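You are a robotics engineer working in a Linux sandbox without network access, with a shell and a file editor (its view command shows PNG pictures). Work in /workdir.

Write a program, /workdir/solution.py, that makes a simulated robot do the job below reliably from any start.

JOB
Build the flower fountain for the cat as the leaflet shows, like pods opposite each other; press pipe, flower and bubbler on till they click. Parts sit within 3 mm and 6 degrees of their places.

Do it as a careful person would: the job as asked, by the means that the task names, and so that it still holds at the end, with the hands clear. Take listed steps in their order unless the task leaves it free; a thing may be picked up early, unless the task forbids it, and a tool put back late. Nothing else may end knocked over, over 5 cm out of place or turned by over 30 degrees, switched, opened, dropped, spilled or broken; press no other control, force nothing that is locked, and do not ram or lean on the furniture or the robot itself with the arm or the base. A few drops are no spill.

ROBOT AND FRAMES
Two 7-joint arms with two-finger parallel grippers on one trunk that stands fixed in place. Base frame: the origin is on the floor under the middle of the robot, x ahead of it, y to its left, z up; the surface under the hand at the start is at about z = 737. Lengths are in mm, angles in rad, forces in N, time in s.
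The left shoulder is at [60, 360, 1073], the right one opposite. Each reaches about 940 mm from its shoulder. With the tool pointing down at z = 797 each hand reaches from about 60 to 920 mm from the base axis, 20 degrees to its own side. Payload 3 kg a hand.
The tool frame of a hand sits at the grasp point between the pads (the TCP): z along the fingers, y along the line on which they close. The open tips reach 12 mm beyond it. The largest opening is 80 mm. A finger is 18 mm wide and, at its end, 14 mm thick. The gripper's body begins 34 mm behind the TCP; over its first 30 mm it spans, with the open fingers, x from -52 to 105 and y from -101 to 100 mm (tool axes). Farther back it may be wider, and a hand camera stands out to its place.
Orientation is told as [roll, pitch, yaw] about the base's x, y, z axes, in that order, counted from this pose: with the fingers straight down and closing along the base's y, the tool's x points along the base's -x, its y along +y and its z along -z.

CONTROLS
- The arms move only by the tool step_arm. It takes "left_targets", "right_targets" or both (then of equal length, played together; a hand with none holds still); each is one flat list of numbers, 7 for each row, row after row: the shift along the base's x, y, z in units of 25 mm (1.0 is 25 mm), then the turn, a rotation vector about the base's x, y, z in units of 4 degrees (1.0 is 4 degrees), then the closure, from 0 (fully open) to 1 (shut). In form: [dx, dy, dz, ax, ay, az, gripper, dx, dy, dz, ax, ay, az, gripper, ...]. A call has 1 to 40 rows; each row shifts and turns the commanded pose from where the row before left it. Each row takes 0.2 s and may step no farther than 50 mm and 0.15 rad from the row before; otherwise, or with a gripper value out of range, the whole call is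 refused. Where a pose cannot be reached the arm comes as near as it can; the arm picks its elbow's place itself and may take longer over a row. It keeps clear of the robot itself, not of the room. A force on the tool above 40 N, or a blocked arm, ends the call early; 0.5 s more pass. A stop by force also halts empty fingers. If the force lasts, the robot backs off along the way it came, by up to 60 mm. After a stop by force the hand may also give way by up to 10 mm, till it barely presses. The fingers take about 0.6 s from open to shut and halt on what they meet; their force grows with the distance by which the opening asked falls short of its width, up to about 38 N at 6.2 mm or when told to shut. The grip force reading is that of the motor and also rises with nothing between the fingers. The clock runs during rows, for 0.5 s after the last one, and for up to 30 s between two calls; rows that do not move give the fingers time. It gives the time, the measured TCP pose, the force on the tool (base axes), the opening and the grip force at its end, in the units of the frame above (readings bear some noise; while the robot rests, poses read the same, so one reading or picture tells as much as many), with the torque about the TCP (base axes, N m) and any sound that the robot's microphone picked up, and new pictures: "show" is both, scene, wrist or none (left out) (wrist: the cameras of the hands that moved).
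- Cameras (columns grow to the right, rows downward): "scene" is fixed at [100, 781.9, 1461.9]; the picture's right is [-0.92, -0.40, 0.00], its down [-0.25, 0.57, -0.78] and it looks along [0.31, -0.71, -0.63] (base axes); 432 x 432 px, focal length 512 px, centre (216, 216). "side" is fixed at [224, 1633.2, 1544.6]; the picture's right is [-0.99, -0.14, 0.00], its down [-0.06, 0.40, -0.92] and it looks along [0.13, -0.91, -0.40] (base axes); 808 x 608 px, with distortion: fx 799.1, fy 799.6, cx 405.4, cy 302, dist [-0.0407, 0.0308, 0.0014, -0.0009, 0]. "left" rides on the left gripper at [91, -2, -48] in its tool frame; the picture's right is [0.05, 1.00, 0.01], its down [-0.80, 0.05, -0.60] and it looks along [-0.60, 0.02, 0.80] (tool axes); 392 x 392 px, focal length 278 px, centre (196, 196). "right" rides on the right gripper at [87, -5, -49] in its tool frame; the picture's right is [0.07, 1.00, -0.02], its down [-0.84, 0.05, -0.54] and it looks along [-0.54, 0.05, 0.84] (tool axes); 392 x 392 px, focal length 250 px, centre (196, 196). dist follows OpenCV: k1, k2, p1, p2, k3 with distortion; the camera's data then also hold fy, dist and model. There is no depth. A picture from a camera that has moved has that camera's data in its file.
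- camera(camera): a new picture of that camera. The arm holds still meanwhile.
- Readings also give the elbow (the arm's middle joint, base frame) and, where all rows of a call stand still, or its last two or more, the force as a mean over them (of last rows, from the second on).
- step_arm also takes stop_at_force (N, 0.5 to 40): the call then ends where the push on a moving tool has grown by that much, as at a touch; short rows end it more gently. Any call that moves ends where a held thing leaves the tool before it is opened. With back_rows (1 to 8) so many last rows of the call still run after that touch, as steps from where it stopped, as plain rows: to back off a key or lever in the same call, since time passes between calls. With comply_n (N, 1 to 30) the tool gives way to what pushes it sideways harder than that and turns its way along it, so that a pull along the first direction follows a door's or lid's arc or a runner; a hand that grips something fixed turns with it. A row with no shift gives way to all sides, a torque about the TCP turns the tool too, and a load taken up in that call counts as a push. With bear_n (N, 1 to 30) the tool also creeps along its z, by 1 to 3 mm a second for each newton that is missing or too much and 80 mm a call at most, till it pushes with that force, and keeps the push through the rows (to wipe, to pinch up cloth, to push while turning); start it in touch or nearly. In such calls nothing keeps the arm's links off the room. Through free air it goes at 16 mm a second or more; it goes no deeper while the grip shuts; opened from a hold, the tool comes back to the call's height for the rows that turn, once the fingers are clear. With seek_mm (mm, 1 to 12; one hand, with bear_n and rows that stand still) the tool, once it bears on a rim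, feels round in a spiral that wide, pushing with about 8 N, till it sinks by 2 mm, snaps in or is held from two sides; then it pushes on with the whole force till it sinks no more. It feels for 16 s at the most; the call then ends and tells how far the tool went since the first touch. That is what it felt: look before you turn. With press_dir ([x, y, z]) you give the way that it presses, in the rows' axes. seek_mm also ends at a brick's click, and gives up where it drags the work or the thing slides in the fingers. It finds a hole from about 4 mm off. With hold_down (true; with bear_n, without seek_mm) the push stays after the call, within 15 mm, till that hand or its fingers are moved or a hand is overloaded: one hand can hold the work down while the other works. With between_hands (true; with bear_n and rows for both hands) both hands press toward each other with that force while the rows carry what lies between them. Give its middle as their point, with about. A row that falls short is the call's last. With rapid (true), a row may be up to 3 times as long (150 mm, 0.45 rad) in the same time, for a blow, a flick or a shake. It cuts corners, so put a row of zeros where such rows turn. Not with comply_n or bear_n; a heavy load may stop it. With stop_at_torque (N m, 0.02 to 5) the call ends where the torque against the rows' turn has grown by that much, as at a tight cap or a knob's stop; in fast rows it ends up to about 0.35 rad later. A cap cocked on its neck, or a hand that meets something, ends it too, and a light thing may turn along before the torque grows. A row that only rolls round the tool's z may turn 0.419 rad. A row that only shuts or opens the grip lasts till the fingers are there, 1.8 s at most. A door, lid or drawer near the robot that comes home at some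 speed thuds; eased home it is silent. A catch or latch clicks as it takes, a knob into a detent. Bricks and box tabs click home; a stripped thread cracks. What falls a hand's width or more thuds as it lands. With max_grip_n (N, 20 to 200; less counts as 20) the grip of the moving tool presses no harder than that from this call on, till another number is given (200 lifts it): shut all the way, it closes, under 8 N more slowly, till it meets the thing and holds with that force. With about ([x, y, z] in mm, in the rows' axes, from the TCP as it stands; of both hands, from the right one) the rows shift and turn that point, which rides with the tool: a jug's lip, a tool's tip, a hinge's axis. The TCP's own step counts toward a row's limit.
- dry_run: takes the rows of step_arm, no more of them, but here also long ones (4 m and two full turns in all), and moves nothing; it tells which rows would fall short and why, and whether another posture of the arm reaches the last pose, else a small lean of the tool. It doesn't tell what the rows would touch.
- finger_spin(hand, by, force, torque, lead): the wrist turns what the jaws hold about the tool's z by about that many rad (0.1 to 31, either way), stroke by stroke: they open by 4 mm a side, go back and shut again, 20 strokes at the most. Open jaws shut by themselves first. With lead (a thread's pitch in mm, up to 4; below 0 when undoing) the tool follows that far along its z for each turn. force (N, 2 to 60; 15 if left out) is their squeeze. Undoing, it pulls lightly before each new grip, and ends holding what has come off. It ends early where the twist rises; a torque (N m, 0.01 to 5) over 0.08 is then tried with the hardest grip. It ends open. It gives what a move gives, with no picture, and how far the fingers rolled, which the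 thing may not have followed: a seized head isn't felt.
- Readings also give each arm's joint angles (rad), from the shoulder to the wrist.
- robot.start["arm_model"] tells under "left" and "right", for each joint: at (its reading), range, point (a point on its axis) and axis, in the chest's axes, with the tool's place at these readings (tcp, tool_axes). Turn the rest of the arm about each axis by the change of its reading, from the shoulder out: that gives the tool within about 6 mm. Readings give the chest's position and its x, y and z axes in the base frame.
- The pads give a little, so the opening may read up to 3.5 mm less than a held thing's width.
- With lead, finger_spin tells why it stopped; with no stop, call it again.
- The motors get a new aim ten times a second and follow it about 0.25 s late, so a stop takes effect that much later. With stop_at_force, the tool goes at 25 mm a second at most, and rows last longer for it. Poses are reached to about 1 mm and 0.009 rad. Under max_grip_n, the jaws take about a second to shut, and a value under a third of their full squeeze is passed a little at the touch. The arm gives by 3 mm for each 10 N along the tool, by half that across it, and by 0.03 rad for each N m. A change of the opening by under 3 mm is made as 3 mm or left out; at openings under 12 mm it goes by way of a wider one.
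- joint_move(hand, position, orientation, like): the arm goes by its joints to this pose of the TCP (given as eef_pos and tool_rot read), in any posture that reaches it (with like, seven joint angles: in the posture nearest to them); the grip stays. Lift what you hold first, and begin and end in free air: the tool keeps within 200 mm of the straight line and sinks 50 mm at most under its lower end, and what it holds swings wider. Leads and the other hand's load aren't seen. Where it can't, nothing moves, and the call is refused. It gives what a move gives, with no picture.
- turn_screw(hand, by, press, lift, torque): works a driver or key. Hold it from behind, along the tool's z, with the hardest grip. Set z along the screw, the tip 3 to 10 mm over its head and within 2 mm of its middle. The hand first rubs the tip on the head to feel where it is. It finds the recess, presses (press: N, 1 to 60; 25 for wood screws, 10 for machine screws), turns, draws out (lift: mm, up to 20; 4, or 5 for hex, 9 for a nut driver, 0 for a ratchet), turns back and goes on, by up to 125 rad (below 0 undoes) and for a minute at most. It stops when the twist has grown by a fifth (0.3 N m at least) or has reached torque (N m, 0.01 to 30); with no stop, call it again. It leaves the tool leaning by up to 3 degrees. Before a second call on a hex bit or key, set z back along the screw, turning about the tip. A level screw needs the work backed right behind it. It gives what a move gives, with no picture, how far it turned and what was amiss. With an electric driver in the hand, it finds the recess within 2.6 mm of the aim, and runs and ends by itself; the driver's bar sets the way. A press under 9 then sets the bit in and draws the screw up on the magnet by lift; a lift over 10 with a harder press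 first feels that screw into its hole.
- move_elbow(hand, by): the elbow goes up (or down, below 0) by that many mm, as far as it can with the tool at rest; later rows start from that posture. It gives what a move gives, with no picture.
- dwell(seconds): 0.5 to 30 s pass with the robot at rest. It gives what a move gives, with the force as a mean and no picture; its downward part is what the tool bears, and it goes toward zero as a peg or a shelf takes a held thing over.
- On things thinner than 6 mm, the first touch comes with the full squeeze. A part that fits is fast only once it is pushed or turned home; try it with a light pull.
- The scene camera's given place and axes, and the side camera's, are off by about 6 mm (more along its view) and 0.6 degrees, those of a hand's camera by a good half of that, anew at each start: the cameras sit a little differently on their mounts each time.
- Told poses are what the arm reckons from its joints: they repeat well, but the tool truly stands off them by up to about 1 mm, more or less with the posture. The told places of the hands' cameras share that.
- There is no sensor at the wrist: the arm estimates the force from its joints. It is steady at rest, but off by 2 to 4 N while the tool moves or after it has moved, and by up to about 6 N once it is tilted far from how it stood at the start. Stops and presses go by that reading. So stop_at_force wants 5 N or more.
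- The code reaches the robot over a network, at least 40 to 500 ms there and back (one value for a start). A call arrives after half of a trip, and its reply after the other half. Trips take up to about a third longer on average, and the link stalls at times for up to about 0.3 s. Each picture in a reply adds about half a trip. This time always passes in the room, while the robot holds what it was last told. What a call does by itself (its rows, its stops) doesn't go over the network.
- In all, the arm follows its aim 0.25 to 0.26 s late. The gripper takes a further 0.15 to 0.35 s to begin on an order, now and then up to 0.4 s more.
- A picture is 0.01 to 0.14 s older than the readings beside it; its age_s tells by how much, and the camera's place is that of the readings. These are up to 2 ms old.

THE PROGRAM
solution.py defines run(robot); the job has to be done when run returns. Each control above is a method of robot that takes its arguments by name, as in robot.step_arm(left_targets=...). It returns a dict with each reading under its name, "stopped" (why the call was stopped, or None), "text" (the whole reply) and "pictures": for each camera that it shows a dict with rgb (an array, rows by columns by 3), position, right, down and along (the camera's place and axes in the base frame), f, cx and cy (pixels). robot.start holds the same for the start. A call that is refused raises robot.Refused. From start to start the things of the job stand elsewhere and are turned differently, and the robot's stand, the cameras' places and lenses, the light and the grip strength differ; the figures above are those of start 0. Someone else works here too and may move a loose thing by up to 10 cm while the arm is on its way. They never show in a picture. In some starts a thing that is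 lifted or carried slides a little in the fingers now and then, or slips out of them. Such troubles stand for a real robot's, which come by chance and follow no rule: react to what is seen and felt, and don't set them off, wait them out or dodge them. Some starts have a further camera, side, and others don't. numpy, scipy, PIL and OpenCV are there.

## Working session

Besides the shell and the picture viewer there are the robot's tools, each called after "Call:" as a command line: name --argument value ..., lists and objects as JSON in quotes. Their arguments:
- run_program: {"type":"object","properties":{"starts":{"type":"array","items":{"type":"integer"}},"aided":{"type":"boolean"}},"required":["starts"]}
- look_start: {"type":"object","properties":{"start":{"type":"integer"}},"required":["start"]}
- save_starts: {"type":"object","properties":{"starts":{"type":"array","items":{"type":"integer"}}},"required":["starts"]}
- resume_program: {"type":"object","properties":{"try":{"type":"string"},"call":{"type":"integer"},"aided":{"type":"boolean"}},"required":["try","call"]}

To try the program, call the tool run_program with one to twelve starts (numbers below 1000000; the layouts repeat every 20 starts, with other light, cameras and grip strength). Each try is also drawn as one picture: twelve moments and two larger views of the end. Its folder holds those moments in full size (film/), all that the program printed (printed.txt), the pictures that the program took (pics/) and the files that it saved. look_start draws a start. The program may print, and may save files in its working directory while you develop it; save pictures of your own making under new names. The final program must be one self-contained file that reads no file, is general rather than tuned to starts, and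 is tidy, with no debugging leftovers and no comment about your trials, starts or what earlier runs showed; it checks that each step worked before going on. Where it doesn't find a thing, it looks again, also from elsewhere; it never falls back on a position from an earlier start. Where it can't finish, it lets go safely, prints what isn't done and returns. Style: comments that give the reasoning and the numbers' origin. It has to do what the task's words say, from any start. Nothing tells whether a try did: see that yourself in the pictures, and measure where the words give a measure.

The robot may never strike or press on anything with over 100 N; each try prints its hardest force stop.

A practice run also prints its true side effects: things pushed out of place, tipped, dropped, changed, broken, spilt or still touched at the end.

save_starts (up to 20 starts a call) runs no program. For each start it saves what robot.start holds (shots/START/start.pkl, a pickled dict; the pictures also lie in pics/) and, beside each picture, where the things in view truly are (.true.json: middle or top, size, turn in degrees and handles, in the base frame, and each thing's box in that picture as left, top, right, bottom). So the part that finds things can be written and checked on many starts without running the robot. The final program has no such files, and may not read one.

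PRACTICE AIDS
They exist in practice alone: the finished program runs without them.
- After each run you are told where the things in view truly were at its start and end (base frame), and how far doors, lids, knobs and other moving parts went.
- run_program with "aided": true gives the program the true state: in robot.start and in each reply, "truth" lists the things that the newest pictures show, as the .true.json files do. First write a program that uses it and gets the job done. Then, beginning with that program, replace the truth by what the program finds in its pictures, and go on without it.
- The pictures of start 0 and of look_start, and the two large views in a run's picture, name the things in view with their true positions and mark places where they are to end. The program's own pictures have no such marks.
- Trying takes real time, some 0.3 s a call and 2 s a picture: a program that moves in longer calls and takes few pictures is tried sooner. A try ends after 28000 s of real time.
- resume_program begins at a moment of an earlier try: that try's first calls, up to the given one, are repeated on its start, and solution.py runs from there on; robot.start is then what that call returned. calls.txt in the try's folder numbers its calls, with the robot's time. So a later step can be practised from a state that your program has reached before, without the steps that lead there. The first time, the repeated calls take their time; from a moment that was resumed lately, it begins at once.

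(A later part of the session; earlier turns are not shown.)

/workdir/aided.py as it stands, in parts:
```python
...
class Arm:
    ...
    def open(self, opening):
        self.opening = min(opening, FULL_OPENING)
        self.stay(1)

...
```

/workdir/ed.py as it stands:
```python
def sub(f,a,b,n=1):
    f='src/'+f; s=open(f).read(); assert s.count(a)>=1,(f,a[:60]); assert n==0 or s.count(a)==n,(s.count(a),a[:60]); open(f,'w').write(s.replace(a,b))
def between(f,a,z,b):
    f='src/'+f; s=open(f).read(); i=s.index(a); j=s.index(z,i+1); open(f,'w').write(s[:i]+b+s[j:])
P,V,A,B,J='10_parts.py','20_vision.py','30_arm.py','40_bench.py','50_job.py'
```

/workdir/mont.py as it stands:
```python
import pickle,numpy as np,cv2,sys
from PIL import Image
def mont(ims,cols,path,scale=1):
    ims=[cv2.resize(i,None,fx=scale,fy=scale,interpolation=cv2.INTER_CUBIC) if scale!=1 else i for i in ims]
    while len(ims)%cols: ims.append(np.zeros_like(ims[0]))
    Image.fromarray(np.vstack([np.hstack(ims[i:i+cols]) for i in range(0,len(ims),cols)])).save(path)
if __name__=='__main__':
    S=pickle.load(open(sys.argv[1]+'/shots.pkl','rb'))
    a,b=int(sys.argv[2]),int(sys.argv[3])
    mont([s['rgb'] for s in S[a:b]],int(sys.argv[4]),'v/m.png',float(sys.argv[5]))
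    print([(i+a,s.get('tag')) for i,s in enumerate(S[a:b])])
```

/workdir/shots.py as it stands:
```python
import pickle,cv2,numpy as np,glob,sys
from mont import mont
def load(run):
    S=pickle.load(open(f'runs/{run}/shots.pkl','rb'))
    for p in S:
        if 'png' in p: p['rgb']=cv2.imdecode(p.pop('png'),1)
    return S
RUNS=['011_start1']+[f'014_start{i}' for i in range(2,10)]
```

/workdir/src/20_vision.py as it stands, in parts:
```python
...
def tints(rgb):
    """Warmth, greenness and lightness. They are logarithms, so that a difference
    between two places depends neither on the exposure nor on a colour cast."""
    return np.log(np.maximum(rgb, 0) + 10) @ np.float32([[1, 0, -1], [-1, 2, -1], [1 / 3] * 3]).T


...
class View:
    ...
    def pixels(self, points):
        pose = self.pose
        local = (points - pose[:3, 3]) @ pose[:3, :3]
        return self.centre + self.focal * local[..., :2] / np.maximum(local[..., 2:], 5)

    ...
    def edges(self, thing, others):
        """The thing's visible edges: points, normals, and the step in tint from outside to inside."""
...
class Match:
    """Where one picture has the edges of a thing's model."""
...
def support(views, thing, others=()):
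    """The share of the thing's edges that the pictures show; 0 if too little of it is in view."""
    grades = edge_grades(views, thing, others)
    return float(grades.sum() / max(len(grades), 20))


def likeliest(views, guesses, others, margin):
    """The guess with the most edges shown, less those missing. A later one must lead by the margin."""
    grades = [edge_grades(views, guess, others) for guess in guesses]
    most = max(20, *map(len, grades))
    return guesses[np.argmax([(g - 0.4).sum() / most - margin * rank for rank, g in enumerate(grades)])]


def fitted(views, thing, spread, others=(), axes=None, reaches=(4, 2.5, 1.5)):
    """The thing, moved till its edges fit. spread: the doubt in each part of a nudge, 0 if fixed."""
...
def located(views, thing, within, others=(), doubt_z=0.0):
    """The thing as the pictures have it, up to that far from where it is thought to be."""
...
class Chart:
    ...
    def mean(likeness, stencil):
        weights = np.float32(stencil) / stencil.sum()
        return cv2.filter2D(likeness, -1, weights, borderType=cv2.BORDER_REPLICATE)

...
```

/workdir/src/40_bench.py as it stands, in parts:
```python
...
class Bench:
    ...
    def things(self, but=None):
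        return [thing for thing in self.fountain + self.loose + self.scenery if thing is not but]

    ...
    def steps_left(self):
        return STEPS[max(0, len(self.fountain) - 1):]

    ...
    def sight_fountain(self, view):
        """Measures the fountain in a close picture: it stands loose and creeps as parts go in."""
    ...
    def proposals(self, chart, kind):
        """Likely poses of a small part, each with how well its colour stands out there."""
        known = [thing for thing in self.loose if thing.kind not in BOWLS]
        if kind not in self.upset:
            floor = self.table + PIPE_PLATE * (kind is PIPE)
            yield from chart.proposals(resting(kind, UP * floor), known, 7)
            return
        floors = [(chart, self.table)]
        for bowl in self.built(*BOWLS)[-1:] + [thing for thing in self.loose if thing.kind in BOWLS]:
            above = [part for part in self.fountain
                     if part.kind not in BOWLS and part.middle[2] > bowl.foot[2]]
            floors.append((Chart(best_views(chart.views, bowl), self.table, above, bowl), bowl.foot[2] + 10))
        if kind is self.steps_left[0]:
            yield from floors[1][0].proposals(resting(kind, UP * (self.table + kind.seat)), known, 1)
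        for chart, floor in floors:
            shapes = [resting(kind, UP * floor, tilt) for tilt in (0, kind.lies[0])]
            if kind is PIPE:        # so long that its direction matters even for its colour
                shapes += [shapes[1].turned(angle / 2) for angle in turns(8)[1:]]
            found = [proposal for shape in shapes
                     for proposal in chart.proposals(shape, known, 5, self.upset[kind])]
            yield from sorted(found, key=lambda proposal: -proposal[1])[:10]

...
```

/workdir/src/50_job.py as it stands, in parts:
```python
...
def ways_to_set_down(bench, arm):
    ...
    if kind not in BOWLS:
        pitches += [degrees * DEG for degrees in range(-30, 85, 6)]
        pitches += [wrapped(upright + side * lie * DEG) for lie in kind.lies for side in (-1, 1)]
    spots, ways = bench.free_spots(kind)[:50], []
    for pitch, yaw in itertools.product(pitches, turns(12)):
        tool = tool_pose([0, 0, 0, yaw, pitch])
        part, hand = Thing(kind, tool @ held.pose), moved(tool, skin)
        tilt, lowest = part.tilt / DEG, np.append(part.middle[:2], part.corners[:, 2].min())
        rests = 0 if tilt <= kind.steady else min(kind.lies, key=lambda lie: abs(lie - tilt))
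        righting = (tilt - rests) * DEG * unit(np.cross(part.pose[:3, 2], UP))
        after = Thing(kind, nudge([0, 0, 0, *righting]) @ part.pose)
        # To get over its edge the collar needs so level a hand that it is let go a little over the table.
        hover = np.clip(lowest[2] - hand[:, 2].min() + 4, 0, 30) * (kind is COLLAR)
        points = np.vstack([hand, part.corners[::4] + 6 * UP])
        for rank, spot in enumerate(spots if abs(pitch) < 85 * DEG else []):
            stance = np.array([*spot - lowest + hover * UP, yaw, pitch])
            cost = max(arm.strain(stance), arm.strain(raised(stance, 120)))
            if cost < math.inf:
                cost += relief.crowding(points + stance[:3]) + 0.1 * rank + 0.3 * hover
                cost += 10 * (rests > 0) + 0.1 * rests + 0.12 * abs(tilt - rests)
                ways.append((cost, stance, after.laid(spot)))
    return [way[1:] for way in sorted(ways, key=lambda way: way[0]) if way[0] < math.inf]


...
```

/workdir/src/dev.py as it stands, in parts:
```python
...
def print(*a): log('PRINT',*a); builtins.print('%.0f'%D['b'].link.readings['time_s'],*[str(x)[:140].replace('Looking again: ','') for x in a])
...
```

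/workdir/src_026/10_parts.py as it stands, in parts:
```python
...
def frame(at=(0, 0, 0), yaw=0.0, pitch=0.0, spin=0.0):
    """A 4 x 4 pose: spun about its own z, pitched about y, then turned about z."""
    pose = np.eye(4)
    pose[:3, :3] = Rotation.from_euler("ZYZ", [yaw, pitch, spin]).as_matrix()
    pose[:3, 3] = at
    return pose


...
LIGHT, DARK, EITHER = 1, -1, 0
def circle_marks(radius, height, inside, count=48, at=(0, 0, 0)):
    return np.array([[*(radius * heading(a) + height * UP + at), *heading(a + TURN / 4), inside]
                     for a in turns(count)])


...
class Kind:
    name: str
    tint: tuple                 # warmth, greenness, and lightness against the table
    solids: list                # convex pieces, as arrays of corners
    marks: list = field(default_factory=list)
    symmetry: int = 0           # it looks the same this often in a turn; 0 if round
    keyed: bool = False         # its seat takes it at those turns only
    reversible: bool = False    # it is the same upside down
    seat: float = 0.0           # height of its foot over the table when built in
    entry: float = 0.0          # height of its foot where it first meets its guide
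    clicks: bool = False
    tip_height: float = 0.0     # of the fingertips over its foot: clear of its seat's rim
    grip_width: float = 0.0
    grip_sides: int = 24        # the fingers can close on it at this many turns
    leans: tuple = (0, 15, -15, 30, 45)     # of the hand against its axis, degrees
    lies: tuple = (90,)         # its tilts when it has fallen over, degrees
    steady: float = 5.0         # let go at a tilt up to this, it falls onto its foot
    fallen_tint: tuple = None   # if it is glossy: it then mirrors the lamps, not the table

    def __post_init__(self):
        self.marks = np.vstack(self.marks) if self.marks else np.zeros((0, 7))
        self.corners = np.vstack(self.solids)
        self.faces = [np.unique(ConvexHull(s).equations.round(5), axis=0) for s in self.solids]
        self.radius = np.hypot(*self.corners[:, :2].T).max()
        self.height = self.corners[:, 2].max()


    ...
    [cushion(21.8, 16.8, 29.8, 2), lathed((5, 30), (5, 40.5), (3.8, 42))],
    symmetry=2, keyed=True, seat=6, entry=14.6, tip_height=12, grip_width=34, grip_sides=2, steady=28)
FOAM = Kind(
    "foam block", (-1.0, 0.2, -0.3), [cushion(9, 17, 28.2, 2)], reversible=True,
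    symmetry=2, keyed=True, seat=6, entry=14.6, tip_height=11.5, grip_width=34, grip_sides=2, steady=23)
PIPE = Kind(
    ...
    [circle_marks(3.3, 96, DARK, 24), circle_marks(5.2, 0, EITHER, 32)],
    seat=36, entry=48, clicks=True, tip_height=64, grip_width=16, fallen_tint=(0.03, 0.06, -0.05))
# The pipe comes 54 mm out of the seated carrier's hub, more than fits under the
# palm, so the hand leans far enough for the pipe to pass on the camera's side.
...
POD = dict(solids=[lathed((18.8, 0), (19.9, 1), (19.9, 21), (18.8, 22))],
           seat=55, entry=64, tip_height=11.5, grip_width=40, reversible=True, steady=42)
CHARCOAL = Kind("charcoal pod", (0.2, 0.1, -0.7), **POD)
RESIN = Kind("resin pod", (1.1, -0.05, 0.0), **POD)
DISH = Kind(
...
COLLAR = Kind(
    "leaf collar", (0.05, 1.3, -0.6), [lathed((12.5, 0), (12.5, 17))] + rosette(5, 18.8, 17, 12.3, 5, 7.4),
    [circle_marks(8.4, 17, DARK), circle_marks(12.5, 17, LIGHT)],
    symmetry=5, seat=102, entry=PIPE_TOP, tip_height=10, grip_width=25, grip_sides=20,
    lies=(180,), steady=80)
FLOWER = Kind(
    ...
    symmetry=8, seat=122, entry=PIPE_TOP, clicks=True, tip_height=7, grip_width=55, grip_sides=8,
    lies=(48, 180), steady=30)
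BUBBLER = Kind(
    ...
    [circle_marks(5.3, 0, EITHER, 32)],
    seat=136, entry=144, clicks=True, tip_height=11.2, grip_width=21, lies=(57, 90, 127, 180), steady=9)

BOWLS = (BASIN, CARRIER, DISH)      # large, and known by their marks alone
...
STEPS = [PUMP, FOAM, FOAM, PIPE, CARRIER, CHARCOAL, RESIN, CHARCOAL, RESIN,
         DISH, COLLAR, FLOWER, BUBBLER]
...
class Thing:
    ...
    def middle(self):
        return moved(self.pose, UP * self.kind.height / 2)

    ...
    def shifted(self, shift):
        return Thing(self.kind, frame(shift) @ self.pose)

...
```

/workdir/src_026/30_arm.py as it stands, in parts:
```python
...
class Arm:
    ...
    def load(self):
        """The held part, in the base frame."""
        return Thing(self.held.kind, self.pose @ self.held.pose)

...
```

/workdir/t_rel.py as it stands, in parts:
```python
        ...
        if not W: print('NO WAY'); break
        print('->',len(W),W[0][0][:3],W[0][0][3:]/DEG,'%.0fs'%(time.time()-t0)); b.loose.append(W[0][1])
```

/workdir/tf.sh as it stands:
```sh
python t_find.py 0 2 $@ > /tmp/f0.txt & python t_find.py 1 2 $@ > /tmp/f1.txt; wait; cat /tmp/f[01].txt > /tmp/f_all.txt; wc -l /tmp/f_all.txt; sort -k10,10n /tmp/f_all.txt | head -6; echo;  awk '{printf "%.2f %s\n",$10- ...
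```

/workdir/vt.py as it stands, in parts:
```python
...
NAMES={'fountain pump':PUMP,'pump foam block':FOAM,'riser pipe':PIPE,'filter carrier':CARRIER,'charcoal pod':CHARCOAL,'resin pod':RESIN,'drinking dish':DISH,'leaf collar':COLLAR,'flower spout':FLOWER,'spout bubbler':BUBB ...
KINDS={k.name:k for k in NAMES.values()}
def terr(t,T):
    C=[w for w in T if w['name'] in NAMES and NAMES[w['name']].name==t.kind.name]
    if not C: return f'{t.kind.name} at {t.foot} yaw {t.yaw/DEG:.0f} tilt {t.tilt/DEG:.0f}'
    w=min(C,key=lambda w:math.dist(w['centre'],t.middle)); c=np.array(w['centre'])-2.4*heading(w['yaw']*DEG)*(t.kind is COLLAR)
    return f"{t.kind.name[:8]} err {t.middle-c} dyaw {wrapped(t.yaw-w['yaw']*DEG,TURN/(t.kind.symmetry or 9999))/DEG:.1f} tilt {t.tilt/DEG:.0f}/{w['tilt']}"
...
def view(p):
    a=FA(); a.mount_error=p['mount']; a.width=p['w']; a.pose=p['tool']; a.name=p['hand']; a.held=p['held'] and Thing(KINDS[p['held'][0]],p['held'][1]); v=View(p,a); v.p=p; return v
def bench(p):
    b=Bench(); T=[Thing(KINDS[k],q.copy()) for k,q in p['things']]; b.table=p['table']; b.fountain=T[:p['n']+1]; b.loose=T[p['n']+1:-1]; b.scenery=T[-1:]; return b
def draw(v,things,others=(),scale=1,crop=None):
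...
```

View /tmp/a.png

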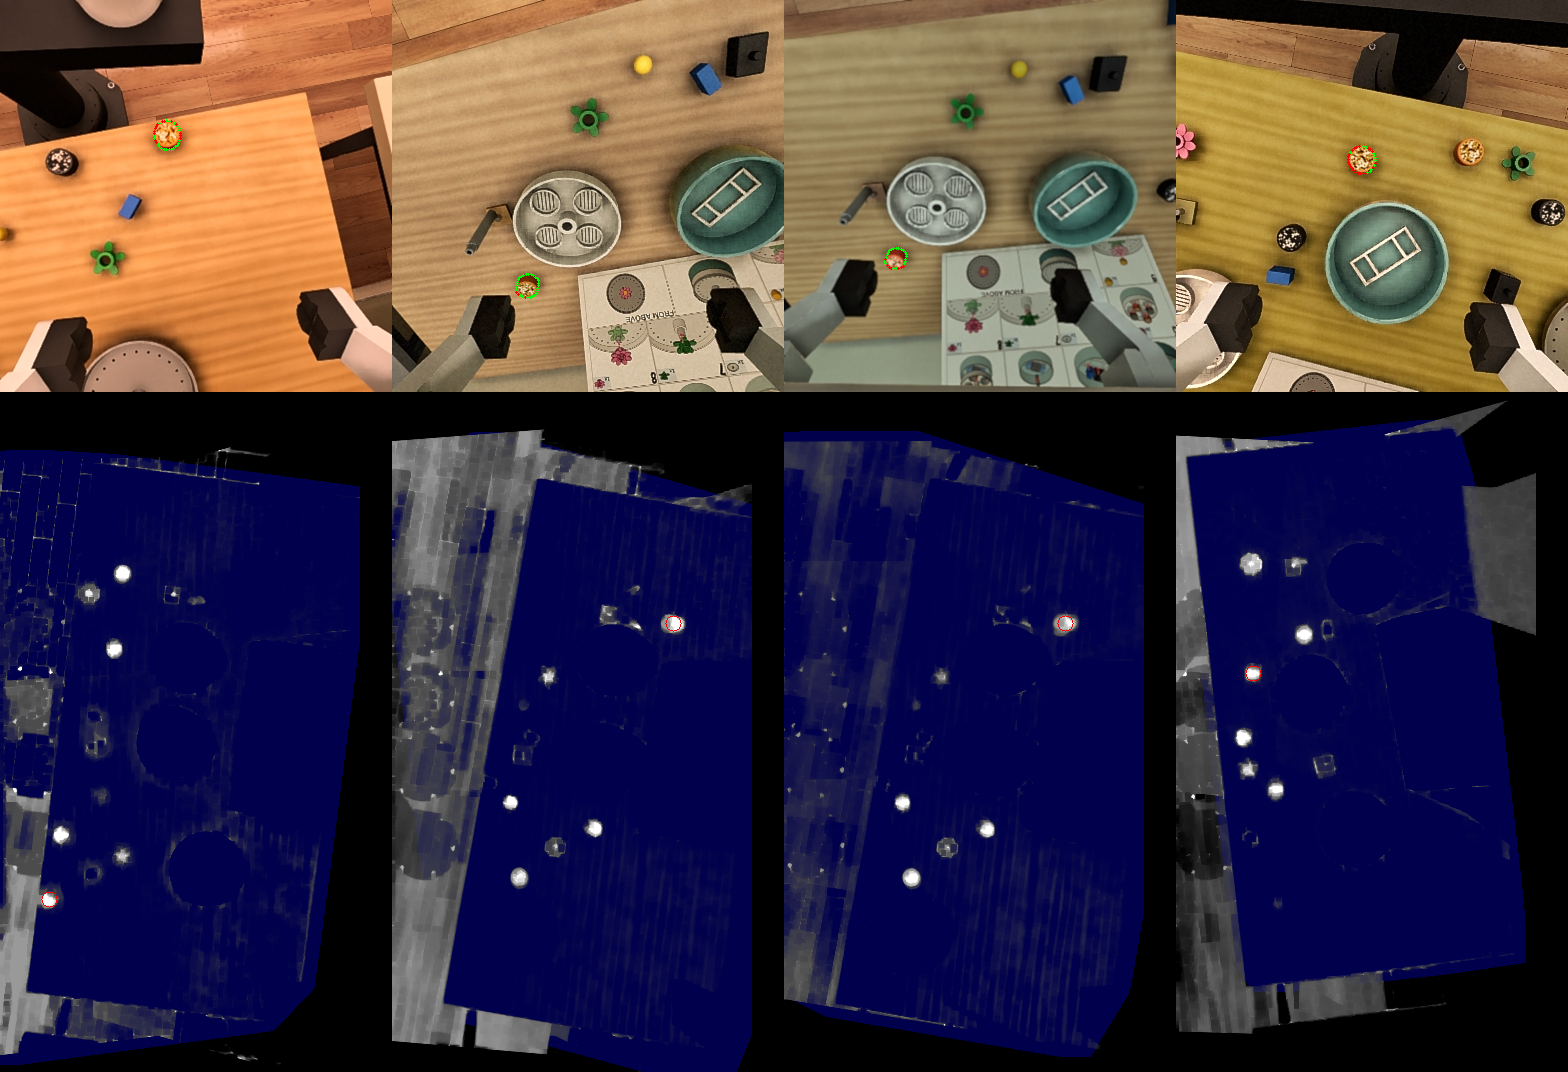

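```bash
cd /workdir && cat > a.py <<'EOF'
from vt import *
ims=[]
for r,t in (('020_start118',793.2),('020_start117',1336.9),('020_start117',1658.2)):
    S=load(r); p=[p for p in S if abs(p['t']-t)<0.3][0]; b=bench(p); v=view(p)
    part=min([x for x in b.loose if x.kind is RESIN],key=lambda x:math.dist(x.foot,p['tool'][:3,3]))
    i=[k for k,q in enumerate(S) if q is p][0]; seen=fitted([view(S[i-1]),v],part,(2,2,2,0,0,0),b.things(part),reaches=(8,4,2.5,1.5))
    print(support([v],seen,b.things(part)),terr(seen,p['truth'])); ims.append(draw(v,[seen]))
cv2.imwrite('/tmp/a.png',np.hstack(ims)[...,::-1])
EOF
python a.py
```

```text
0.19476387371808457 resin po err [-202.3 -282.4   -2. ] dyaw -0.0 tilt 0/0
0.38695663255348284 resin po err [ 0.8 -1.3 -0.1] dyaw -0.0 tilt 0/0
0.47997986265066667 resin po err [ 0.8 -1.5 -0.3] dyaw 0.0 tilt 0/0
```

View /tmp/a.png

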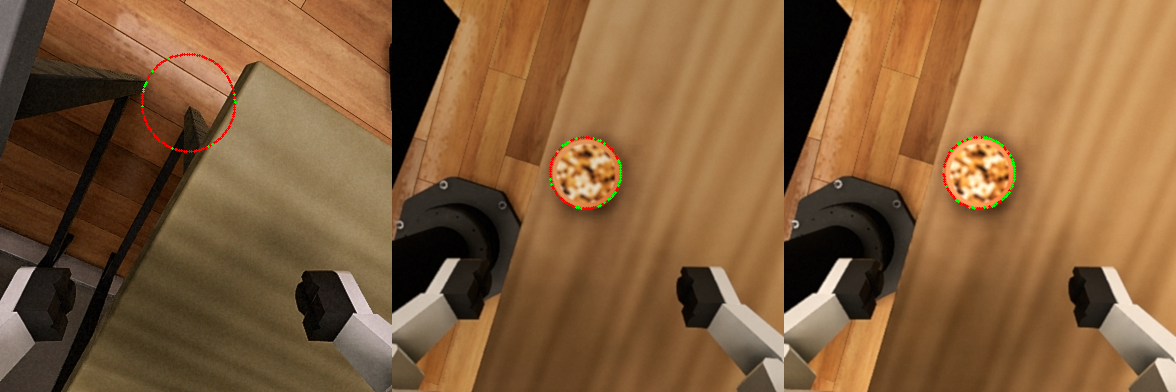

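```bash
cd /workdir && cat > t_sight.py <<'EOF'
from vt import *
k,n=map(int,sys.argv[1:3]); kinds=[KINDS[x] for x in KINDS if x.split()[0] in sys.argv[3:]]
for d in sorted(glob.glob('runs/0*/shots.pkl'))[k::n]:
    r=d.split('/')[1]
    if int(r[:3])<17: continue
    S=pickle.load(open(d,'rb'))
    for i,p in enumerate(S):
        if p['tag']!='pick_up' or S[i-1]['tag']=='pick_up': continue
        b=bench(p)
        if not b.steps_left or b.steps_left[0] not in kinds: continue
        kind=b.steps_left[0]; p['rgb']=cv2.imdecode(p['png'],1); v=view(p)
        C=[x for x in b.loose if x.kind is kind]
        if not C: continue
        part=min(C,key=lambda x:math.dist(x.foot,v.eye)); o=b.things(part)
        T=[w for w in p['truth'] if NAMES.get(w['name']) is kind and math.dist(w['centre'],part.middle)<8 and w['tilt']%180<2]
        if not T or not part.level: continue
        s=located([v],part,12,o,doubt_z=3); sup=support([v],s,o); sight=s.middle-v.eye; s=s.shifted(sight*(part.middle[2]-s.middle[2])/sight[2])
        print('%.2f %.1f'%(sup,math.dist(s.middle[:2],T[0]['centre'][:2])),r,p['t'],terr(s,T),flush=True)
EOF
python t_sight.py 0 2 resin > /tmp/s0.txt & python t_sight.py 1 2 resin > /tmp/s1.txt; wait; cat /tmp/s[01].txt | wc -l; sort -n /tmp/s[01].txt | head -12; sort -k2,2nr /tmp/s[01].txt | head -5
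```

```text
153
0.39 1.6 020_start117 1336.9 resin po err [ 0.9 -1.3  1.3] dyaw -0.0 tilt 0/0
0.46 1.7 020_start117 1658.2 resin po err [ 0.8 -1.5  1. ] dyaw 0.0 tilt 0/0
0.65 0.5 017_start110 438.5 resin po err [-0.  -0.5 -1.6] dyaw -0.0 tilt 0/0
0.74 1.0 017_start109 440.4 resin po err [-0.9 -0.4 -0.3] dyaw 0.0 tilt 0/0
0.74 2.6 020_start141 709.9 resin po err [1.9 1.9 0.5] dyaw 0.0 tilt 0/0
0.75 0.5 023_start149 967.9 resin po err [ 0.5 -0.1  0.4] dyaw 0.0 tilt 0/0
0.75 1.1 020_start117 1738.4 resin po err [ 1.  -0.4  1.3] dyaw -0.0 tilt 0/0
0.76 0.6 021_start147 1023.5 resin po err [-0.4  0.5  0.1] dyaw 0.0 tilt 0/0
0.77 1.0 019_start134 453.5 resin po err [-0.1  1.   0.1] dyaw -0.0 tilt 0/0
0.77 1.0 025_start162 776.1 resin po err [ 0.8 -0.5  0.1] dyaw -0.0 tilt 0/0
0.77 1.3 022_start151 431.5 resin po err [-0.4  1.2  0.1] dyaw 0.0 tilt 0/0
0.77 1.4 029_start180 527.4 resin po err [-1.2 -0.7 -0.9] dyaw 0.0 tilt 0/0
0.74 2.6 020_start141 709.9 resin po err [1.9 1.9 0.5] dyaw 0.0 tilt 0/0
0.91 2.0 020_start117 1836.9 resin po err [0.4 1.9 0.1] dyaw 0.0 tilt 0/180
0.92 1.8 021_start148 1038.1 resin po err [-1.7 -0.5 -0.5] dyaw 0.0 tilt 0/0
0.46 1.7 020_start117 1658.2 resin po err [ 0.8 -1.5  1. ] dyaw 0.0 tilt 0/0
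0.93 1.7 029_start179 507.4 resin po err [-0.5 -1.6  0.1] dyaw -0.0 tilt 0/0
```

```bash
cd /workdir && cat /tmp/s[01].txt | awk '{s+=$2*$2;n++} END{print "rms",sqrt(s/n)}'; cat > a.py <<'EOF'
from vt import *
ims=[]
for r in ('029_start173','029_start174','029_start176','029_start178','029_start179','029_start181','020_start117'):
    S=load(r)
    for kind in (RESIN,CHARCOAL):
        p=[p for i,p in enumerate(S) if p['tag']=='pick_up' and STEPS[p['n']] is kind][0]; b=bench(p); v=view(p)
        part=min([x for x in b.loose if x.kind is kind],key=lambda x:math.dist(x.foot,v.eye)); s=located([v],part,12,(),doubt_z=3)
        y,x=np.mgrid[-25:25:0.25,-25:25:0.25]; q=v.pixels(np.dstack([x,y,22+0*x])+s.foot)
        im=cv2.remap(p['rgb'],np.float32(q),None,cv2.INTER_CUBIC); 
        for rr in (16,17,18): cv2.ellipse(im,(100,100),(rr*4,rr*4),0,(rr-16)*120,(rr-16)*120+40,(0,0,255),1)
        ims.append(im)
cv2.imwrite('/tmp/a.png',np.vstack([np.hstack(ims[::2]),np.hstack(ims[1::2])])[...,::-1])
EOF
python a.py
```

```text
rms 0.851335
```

View /tmp/a.png

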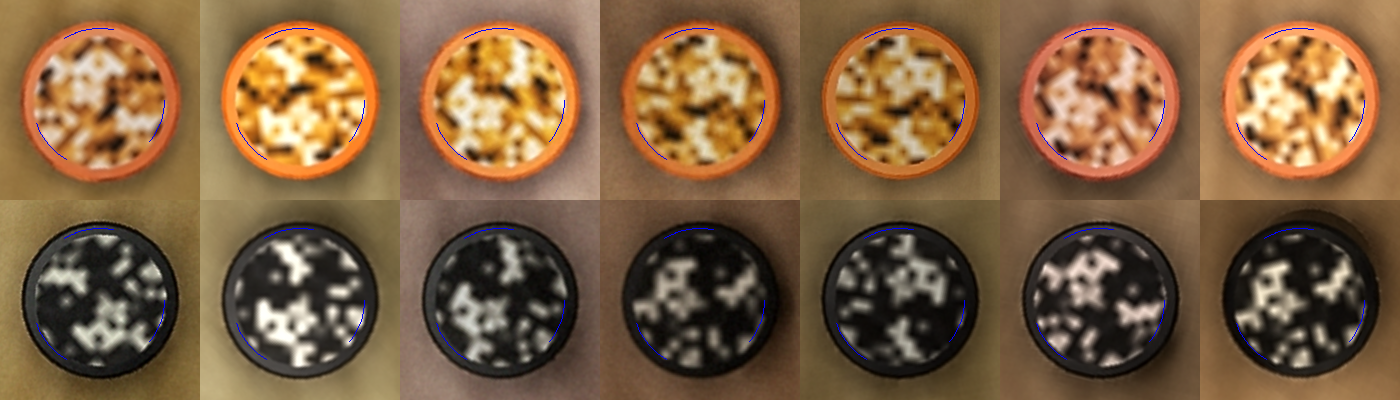

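```bash
cd /workdir && cat > e.py <<'EOF'
from ed import *
sub(P,'''RESIN = Kind("resin pod", (1.1, -0.05, 0.0), **POD)''','''# Its outline is faint against warm wood; the rim of its speckled filling is not.
RESIN = Kind("resin pod", (1.1, -0.05, 0.0), marks=[circle_marks(16.5, 22, EITHER, 64)], **POD)''')
EOF
python e.py; python t_sight.py 0 2 resin > /tmp/s0.txt & python t_sight.py 1 2 resin > /tmp/s1.txt; wait;  sort -n /tmp/s[01].txt | head -6; sort -k2,2nr /tmp/s[01].txt | head -4;cat /tmp/s[01].txt | awk '{s+=$2*$2;n++} END{print "rms",sqrt(s/n)}'; bash tf.sh resin | head -14; cat > a.py <<'EOF'
from vt import *
S=load('020_start117'); p=[p for p in S if abs(p['t']-1336.9)<0.3][0]; b=bench(p); v=view(p)
part=Thing(RESIN,frame((322,418,b.table)))
for d in ((0,0),(0.9,-1.3),(.5,-.5),(-.5,.5),(1,0),(0,-1)):
    t=part.shifted([*d,0]); pts,n,st=v.edges(t,()); m=Match(v,t,(),1.5); print(d,support([v],t),m.grades[-60:].mean(),m.offsets[-60:].mean(),m.offsets[-60:].std())
px=v.pixels(pts)[-80::10]; n=n[-80::10]
for a,c in zip(px,n):
    f=lambda k:cv2.getRectSubPix(v.rgb,(1,1),tuple(map(float,a+k*c)))[0,0]
    print(f(-2),f(2),(tints(f(-2))-tints(f(2))).round(2).tolist())
EOF
python a.py
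```

```text
0.51 1.6 020_start117 1336.9 resin po err [ 1.1 -1.2  1.3] dyaw -0.0 tilt 0/0
0.55 1.7 020_start117 1658.2 resin po err [ 0.9 -1.4  1. ] dyaw 0.0 tilt 0/0
0.64 0.5 017_start110 438.5 resin po err [ 0.1 -0.5 -1.6] dyaw -0.0 tilt 0/0
0.67 2.6 020_start141 709.9 resin po err [1.7 1.9 0.5] dyaw 0.0 tilt 0/0
0.69 1.3 022_start151 431.5 resin po err [-0.5  1.2  0.1] dyaw 0.0 tilt 0/0
0.71 0.5 023_start149 967.9 resin po err [ 0.5 -0.1  0.4] dyaw 0.0 tilt 0/0
0.67 2.6 020_start141 709.9 resin po err [1.7 1.9 0.5] dyaw 0.0 tilt 0/0
0.84 2.0 020_start117 1836.9 resin po err [0.5 1.9 0.1] dyaw 0.0 tilt 0/180
0.85 1.8 021_start148 1038.1 resin po err [-1.7 -0.5 -0.5] dyaw 0.0 tilt 0/0
0.55 1.7 020_start117 1658.2 resin po err [ 0.9 -1.4  1. ] dyaw 0.0 tilt 0/0
rms 0.850413
138 /tmp/f_all.txt
020_start117 resin rank 1 peak 0.50 sup 0.51 merit 1.01 false 0.62 [322. 418.] 0.21 resin_pod:312
025_start162 resin rank 1 peak 0.46 sup 0.56 merit 1.02 false 0.40 [ 383. -123.] 0.06 riser_pip:8
025_start168 resin rank 1 peak 0.35 sup 0.68 merit 1.03 false 0.51 [ 902. -272.] 0.13 riser_pip:69
020_start119 resin rank 1 peak 0.55 sup 0.54 merit 1.09 false 0.71 [ 546. -214.] 0.28 pump_foam:217
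017_start101 resin rank 1 peak 0.59 sup 0.52 merit 1.11 false 0.45 [ 367. -289.] 0.11 riser_pip:381
025_start162 resin rank 0 peak 0.52 sup 0.59 merit 1.11 false 0.40 [481.  87.] 0.06 riser_pip:8

0.38 020_start119 resin rank 1 peak 0.55 sup 0.54 merit 1.09 false 0.71 [ 546. -214.] 0.28 pump_foam:217
0.39 020_start117 resin rank 1 peak 0.50 sup 0.51 merit 1.01 false 0.62 [322. 418.] 0.21 resin_pod:312
0.43 019_start128 resin rank 1 peak 0.46 sup 0.70 merit 1.16 false 0.73 [ 902. -272.] 0.19 riser_pip:21
0.46 023_start148 resin rank 0 peak 0.56 sup 0.56 merit 1.12 false 0.66 [516. 362.] 0.22 drinking_:256
0.46 023_start149 resin rank 1 peak 0.65 sup 0.56 merit 1.21 false 0.75 [ 421. -280.] 0.35 flower_sp:274
0.47 020_start119 resin rank 0 peak 0.58 sup 0.60 merit 1.18 false 0.71 [450.  17.] 0.28 pump_foam:217
(0, 0) 0.27912667184832507 0.18419998799200454 -0.4072503799262146 1.2601004552349226
(0.9, -1.3) 0.4892116244684134 0.4380868048521361 -0.871384360641241 0.6620550225423433
(0.5, -0.5) 0.3599768664464601 0.3765712306348241 -0.29624732852292557 1.0595654679523339
(-0.5, 0.5) 0.3221271339743014 0.13799013212398928 -0.7730052205578735 1.0299244041358224
(1, 0) 0.3141203517305746 0.37213141023003227 -0.1115243713837117 1.0941499835708195
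(0, -1) 0.32561508353255664 0.2796500816663532 -0.543031019125677 1.1451796392221096
[219.5 120.8  62.8] [138.9  71.9  35.4] [-0.03999999910593033, 0.029999999329447746, 0.46000000834465027]
[209.2 115.1  61.2] [122.2  77.   45.5] [0.25999999046325684, -0.029999999329447746, 0.3700000047683716]
[185.8 101.5  53.3] [146.2 103.7  65.1] [0.4000000059604645, -0.09000000357627869, 0.009999999776482582]
[176.3 101.6  54.8] [144.  100.2  61.4] [0.28999999165534973, -0.07000000029802322, 0.03999999910593033]
[174.8  93.6  48.5] [143.2 100.4  61.6] [0.38999998569488525, -0.10999999940395355, -0.029999999329447746]
[192.6 107.7  59.9] [135.   92.4  58.2] [0.3100000023841858, -0.07999999821186066, 0.17000000178813934]
[223.3 132.1  74.2] [116.6  63.5  32.7] [-0.07000000029802322, 0.029999999329447746, 0.6499999761581421]
[219.  120.9  63.6] [135.1  59.7  23.6] [-0.33000001311302185, 0.019999999552965164, 0.6200000047683716]
```

```bash
cd /workdir && for L in 0.15 0.3; do sed -i -E "s/\"resin pod\", \(1.1, -0.05, [0-9.]+\)/\"resin pod\", (1.1, -0.05, $L)/" src/10_parts.py; echo L=$L; python t_sight.py 0 2 resin > /tmp/s0.txt & python t_sight.py 1 2 resin > /tmp/s1.txt; wait;  sort -n /tmp/s[01].txt | head -4; cat /tmp/s[01].txt | awk '{s+=$2*$2;n++;m+=$1} END{print "rms",sqrt(s/n),m/n}'; bash tf.sh resin | sed -n '2,4p;9,10p'; done
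```

```text
L=0.15
0.61 1.7 020_start117 1658.2 resin po err [ 0.9 -1.4  1. ] dyaw 0.0 tilt 0/0
0.62 1.7 020_start117 1336.9 resin po err [ 1.2 -1.2  1.3] dyaw -0.0 tilt 0/0
0.68 0.5 017_start110 438.5 resin po err [ 0.1 -0.5 -1.6] dyaw -0.0 tilt 0/0
0.69 0.6 023_start149 967.9 resin po err [ 0.6 -0.1  0.4] dyaw 0.0 tilt 0/0
rms 0.849913 0.809935
025_start162 resin rank 1 peak 0.47 sup 0.57 merit 1.04 false 0.38 [ 383. -123.] 0.06 riser_pip:8
025_start168 resin rank 1 peak 0.37 sup 0.69 merit 1.06 false 0.51 [ 902. -272.] 0.13 riser_pip:69
020_start117 resin rank 1 peak 0.57 sup 0.52 merit 1.10 false 0.50 [322. 418.] 0.11 resin_pod:312
0.49 019_start128 resin rank 1 peak 0.51 sup 0.69 merit 1.20 false 0.71 [ 902. -272.] 0.19 riser_pip:21
0.49 023_start148 resin rank 0 peak 0.58 sup 0.57 merit 1.14 false 0.65 [516. 362.] 0.25 riser_pip:85
L=0.3
0.69 1.7 020_start117 1658.2 resin po err [ 1.1 -1.3  1. ] dyaw 0.0 tilt 0/0
0.70 0.5 017_start110 438.5 resin po err [ 0.1 -0.5 -1.6] dyaw -0.0 tilt 0/0
0.70 1.8 020_start117 1336.9 resin po err [ 1.3 -1.3  1.3] dyaw -0.0 tilt 0/0
0.71 0.9 023_start149 967.9 resin po err [ 0.9 -0.3  0.4] dyaw 0.0 tilt 0/0
rms 0.860574 0.81085
025_start162 resin rank 1 peak 0.48 sup 0.57 merit 1.05 false 0.37 [ 383. -123.] 0.06 riser_pip:7
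025_start168 resin rank 1 peak 0.40 sup 0.69 merit 1.09 false 0.51 [ 902. -272.] 0.13 riser_pip:69
017_start101 resin rank 1 peak 0.59 sup 0.54 merit 1.14 false 0.43 [ 367. -289.] 0.08 spout_bub:10
0.50 023_start148 resin rank 0 peak 0.59 sup 0.56 merit 1.15 false 0.65 [516. 362.] 0.25 riser_pip:85
0.51 019_start128 resin rank 1 peak 0.54 sup 0.68 merit 1.22 false 0.71 [ 902. -272.] 0.16 resin_pod:306
```

```bash
cd /workdir && sed -i -E "s/\"resin pod\", \(1.1, -0.05, [0-9.]+\)/\"resin pod\", (1.1, -0.05, 0.25)/" src/10_parts.py; cat > t_conf.py <<'EOF'
from vt import *
k,n=map(int,sys.argv[1:3]); kinds=[KINDS[x] for x in KINDS if x.split()[0] in sys.argv[3:]]
for d in sorted(glob.glob('runs/0*/shots.pkl'))[k::n]:
    r=d.split('/')[1]
    if int(r[:3])<17: continue
    S=pickle.load(open(d,'rb'))
    for i,p in enumerate(S):
        if [q['tag']=='confirm' for q in S[i-1:i+3]]!=[0,1,1,1]: continue
        b=bench(p); part=b.fountain[-1]
        if part.kind not in kinds: continue
        for q in S[i:i+3]: q['rgb']=cv2.imdecode(q['png'],1)
        views=[view(q) for q in S[i:i+3]]; others=b.things(part)
        try: b.sight_fountain(views[1])
        except Setback as e: print('0.0 0.0',r,p['t'],e); continue
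        seated = fitted(views, part, (1, 1, 0.5, 0, 0, 0.05 * (part.kind.symmetry > 0)), others)
        seen = likeliest(views, [seated, located(views, part, 4, others, doubt_z=8)], others, 0.07)
        print('%.2f %.1f'%(support(views,seen,others),math.dist(seen.foot,part.foot)),r,p['t'],terr(seen,p['truth']),flush=True)
EOF
python t_conf.py 0 2 resin > /tmp/c0.txt & python t_conf.py 1 2 resin > /tmp/c1.txt; wait; cat /tmp/c[01].txt | wc -l; sort -n /tmp/c[01].txt | head -4; sort -k2,2nr /tmp/c[01].txt | head -3
K="pump foam pipe filter charcoal drinking leaf flower bubbler"; python t_sight.py 0 2 $K > /tmp/s0.txt & python t_sight.py 1 2 $K > /tmp/s1.txt; wait; cat /tmp/s[01].txt | wc -l; sort -n /tmp/s[01].txt | head -12; sort -k2,2nr /tmp/s[01].txt | head -4
```

```text
137
0.69 0.5 025_start162 686.1 resin po err [-0.4  0.1 -0. ] dyaw 0.0 tilt 0/0
0.69 0.7 022_start151 462.9 resin po err [-0.2 -0.2 -0.6] dyaw -0.0 tilt 0/0
0.71 0.7 021_start148 960.8 resin po err [ 0.4 -0.2 -0.8] dyaw -0.0 tilt 0/0
0.71 0.9 023_start148 493.3 resin po err [ 0.   0.5 -0.1] dyaw -0.0 tilt 0/0
0.79 1.9 017_start105 594.9 resin po err [0.4 0.6 1.1] dyaw -0.0 tilt 0/0
0.76 1.8 025_start166 776.6 resin po err [ 0.1 -0.7 -0.3] dyaw -0.0 tilt 0/0
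0.76 1.5 023_start149 1008.6 resin po err [-0.  -0.3  1.4] dyaw -0.0 tilt 0/0
955
0.53 1.0 020_start141 556.3 pipe err [-0.5  0.9  0. ] dyaw 0.0 tilt 0/0
0.55 1.0 025_start166 451.0 pipe err [-0.7 -0.7 -0.5] dyaw 0.0 tilt 0/0
0.58 1.2 019_start136 616.5 pipe err [1.2 0.1 0.4] dyaw -0.0 tilt 0/0
0.66 0.6 023_start149 543.9 pipe err [-0.2 -0.6  0.3] dyaw -0.0 tilt 0/0
0.66 0.7 025_start167 645.7 pipe err [-0.   0.7  0.2] dyaw -0.0 tilt 0/0
0.67 0.8 021_start146 616.9 pipe err [ 0.7  0.4 -2.4] dyaw 0.0 tilt 0/0
0.69 0.4 023_start149 407.4 pipe err [ 0.2 -0.3 -1. ] dyaw -0.0 tilt 0/0
0.69 0.6 018_start112 801.5 pipe err [-0.4 -0.5 -0.2] dyaw 0.0 tilt 0/0
0.69 0.7 020_start113 584.8 pipe err [ 0.5  0.5 -0.8] dyaw -0.0 tilt 0/0
0.69 1.0 020_start119 634.7 pipe err [ 1.   0.2 -0.2] dyaw 0.0 tilt 0/0
0.70 1.0 018_start119 442.2 pipe err [ 1.  -0.1 -0.3] dyaw 0.0 tilt 0/0
0.70 2.2 023_start165 1358.7 leaf col err [ 0.1 -0.2  0. ] dyaw -0.1 tilt 1/180
0.87 3.4 023_start148 967.5 leaf col err [-1.   0.   0.1] dyaw 0.2 tilt 0/0
0.92 3.3 017_start105 807.3 leaf col err [-0.5 -1.2  0.2] dyaw -0.1 tilt 0/0
0.90 3.2 019_start138 730.6 leaf col err [-0.  -1.1  0.4] dyaw -0.2 tilt 0/0
0.92 3.2 019_start134 705.0 leaf col err [-0.8  0.8  0.6] dyaw -0.3 tilt 0/0
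```

```bash
cd /workdir && sed -e 's/s=located(\[v\],part,12,o,doubt_z=3)/part=part.shifted(np.random.uniform(15,60)*heading(np.random.uniform(0,7))); s=located([v],part,12,o,doubt_z=3)/' t_sight.py > t_sight_false.py; K="resin pump foam pipe filter charcoal drinking leaf flower bubbler"; python t_sight_false.py 0 2 $K > /tmp/x0.txt & python t_sight_false.py 1 2 $K > /tmp/x1.txt; wait; cat /tmp/x[01].txt | awk '$2>5' > /tmp/x.txt; wc -l /tmp/x.txt; sort -nr /tmp/x.txt | head -12; for t in 0.3 0.35 0.4 0.45; do awk -v t=$t '$1>t{n++} END{print t,n}' /tmp/x.txt; done
```

```text
992 /tmp/x.txt
0.58 5.8 021_start146 547.4 foam blo err [3.5 4.6 0.8] dyaw 0.0 tilt 0/0
0.56 7.2 020_start118 122.1 pump err [ 5.7  4.5 -0.1] dyaw -89.9 tilt 0/0
0.51 9.2 017_start105 279.6 foam blo err [-7.9  4.7  0.8] dyaw -0.6 tilt 0/0
0.50 7.5 023_start162 126.1 pump err [-2.4 -7.1  0.5] dyaw 89.6 tilt 0/0
0.50 64.8 020_start114 263.9 pump err [47.  44.6 -0. ] dyaw -10.9 tilt 0/0
0.50 6.5 017_start109 102.8 pump err [ 4.7 -4.5 -0.3] dyaw 89.7 tilt 0/0
0.50 38.1 019_start128 122.5 pump err [ 16.7 -34.3   0.4] dyaw -59.1 tilt 0/0
0.50 11.3 018_start117 187.2 foam blo err [8.6 7.3 0.1] dyaw -0.3 tilt 0/0
0.49 9.9 023_start161 169.1 foam blo err [ 4.7 -8.8  0.1] dyaw 1.3 tilt 0/0
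0.49 8.4 018_start118 296.8 foam blo err [-5.  -6.7 -0.6] dyaw -0.4 tilt 0/0
0.49 8.0 022_start152 222.1 foam blo err [-6.8  4.3 -0.8] dyaw -0.0 tilt 0/0
0.49 10.5 020_start141 115.8 pump err [9.4 4.8 0.5] dyaw -0.4 tilt 0/0
0.3 150
0.35 73
0.4 37
0.45 20
```

```bash
cd /workdir && cat > e.py <<'EOF'
from ed import *
sub(P,'''    lies: tuple = (90,)         # its tilts when it has fallen over, degrees
    steady: float = 5.0         # let go at a tilt up to this, it falls onto its foot
''','''    # Its tilts when it has fallen over, each with the least tilt from which it
    # tips there, as its middle then passes over an edge; degrees.
    lies: dict = field(default_factory=dict)
''')
sub(P,"grip_width=34, grip_sides=2, steady=28)","grip_width=34, grip_sides=2,\n    lies={90: 28})")
sub(P,"grip_width=34, grip_sides=2, steady=23)","grip_width=34, grip_sides=2,\n    lies={90: 23})")
sub(P,"grip_width=16, fallen_tint=","grip_width=16,\n    lies={90: 5}, fallen_tint=")
sub(P,"reversible=True, steady=42)","reversible=True, lies={90: 42})")
sub(P,"lies=(180,), steady=80)","lies={180: 80})")
sub(P,"lies=(48, 180), steady=30)","lies={48: 30, 180: 98})")
sub(P,"grip_width=21, lies=(57, 90, 127, 180), steady=9)","grip_width=21,\n    lies={57: 9, 90: 63, 127: 108, 180: 131})")
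sub(B,"for tilt in (0, kind.lies[0])]","for tilt in (0, min(kind.lies))]")
sub(J,"rests = 0 if tilt <= kind.steady else min(kind.lies, key=lambda lie: abs(lie - tilt))","rests = max((lie for lie, least in kind.lies.items() if tilt > least), default=0)")
sub(J,'''        # To get over its edge the collar needs so level a hand that it is let go a little over the table.
        hover = np.clip(lowest[2] - hand[:, 2].min() + 4, 0, 30) * (kind is COLLAR)
''','''        # To get a part off its head takes so level a hand that it is let go a little over the table.
        hover = np.clip(lowest[2] - hand[:, 2].min() + 4, 0, kind.radius) * (180 in kind.lies)
''')
sub(J,"cost += 10 * (rests > 0) + 0.1 * rests +","cost += 10 * (rests > 0) + 0.15 * rests +")
EOF
python e.py; grep -n "steady\|\.lies" src/[0-9]*.py | cut -c1-140; sed -i "s/print('->',len(W),W\[0\]\[0\]\[:3\]/print('->',len(W),'fall %.0f'%(Thing(k,tool_pose(W[0][0])@a.held.pose).corners[:,2].min()-b.table),W[0][0][:3]/" t_rel.py; python t_rel.py 029_start175:849 023_start165:1216 & python t_rel.py 021_start145:1860 021_start145:1942; wait
```

```text
src/20_vision.py:292:    settled = likeliest(views, guesses(views, leaning, 7, kind.lies), others, 0)
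src/40_bench.py:154:            shapes = [resting(kind, UP * floor, tilt) for tilt in (0, min(kind.lies))]
src/50_job.py:121:        pitches += [wrapped(upright + side * lie * DEG) for lie in kind.lies for side in (-1, 1)]
src/50_job.py:127:        rests = max((lie for lie, least in kind.lies.items() if tilt > least), default=0)
src/50_job.py:131:        hover = np.clip(lowest[2] - hand[:, 2].min() + 4, 0, kind.radius) * (180 in kind.lies)
175 bubbler tilt 180 [ 543.1 -266.6  759.6] left cost 20.4 [-45. -20.] along 4 1s -> 6730 fall 7 [507.1  -5.  770.4] [240.  54.] 9s
175 bubbler tilt 90 [510.    0.  759.3] left cost 4.8 [-120.  -20.] along 12 2s -> 6451 fall 1 [512.1   0.  766.5] [ 0. 13.] 9s
175 bubbler tilt 57 [510.    0.  759.3] left cost 3.3 [ -0. -12.] along 26 0s SEAT
165 leaf collar tilt 180 [566.2 122.5 755.5] right cost 19.9 [ 16.8 -20. ] along 0 2s -> 5413 fall 2 [539.  120.  764.8] [  0. -20.] 8s
165 leaf collar tilt 180 [540. 120. 755.] right cost 21.9 [  0. -20.] along 0 2s -> 5413 fall 2 [539.  120.  764.8] [  0. -20.] 7s
165 leaf collar tilt 180 [540. 120. 755.] right cost 21.9 [ -0. -20.] along 0 2s -> 5413 fall 2 [539.  120.  764.8] [  0. -20.] 7s
165 leaf collar tilt 180 [540. 120. 755.] right cost 21.9 [ -0. -20.] along 0 2s -> 5413 fall 2 [539.  120.  764.8] [  0. -20.] 8s
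165 leaf collar tilt 180 [540. 120. 755.] right cost 21.9 [  0. -20.] along 0 2s -> 5413 fall 2 [539.  120.  764.8] [  0. -20.] 7s
145 flower tilt 180 [585.  -15.  753.6] left cost 19.9 [ 14.6 -20. ] along 5 2s -> 8155 fall 6 [542.9  35.  777. ] [60. 66.] 8s
145 flower tilt 48 [540.   30.  758.3] left cost 1.3 [-120.   33.] along 21 0s SEAT
145 flower tilt 99 [540.4  29.6 768.5] right cost 5.9 [120.4 -20. ] along 12 2s -> 5422 fall 6 [540.   30.1 763.7] [120.  54.] 8s
145 flower tilt 0 [540.   30.  753.1] right cost 0.0 [52.9  0. ] along 19 0s SEAT
```

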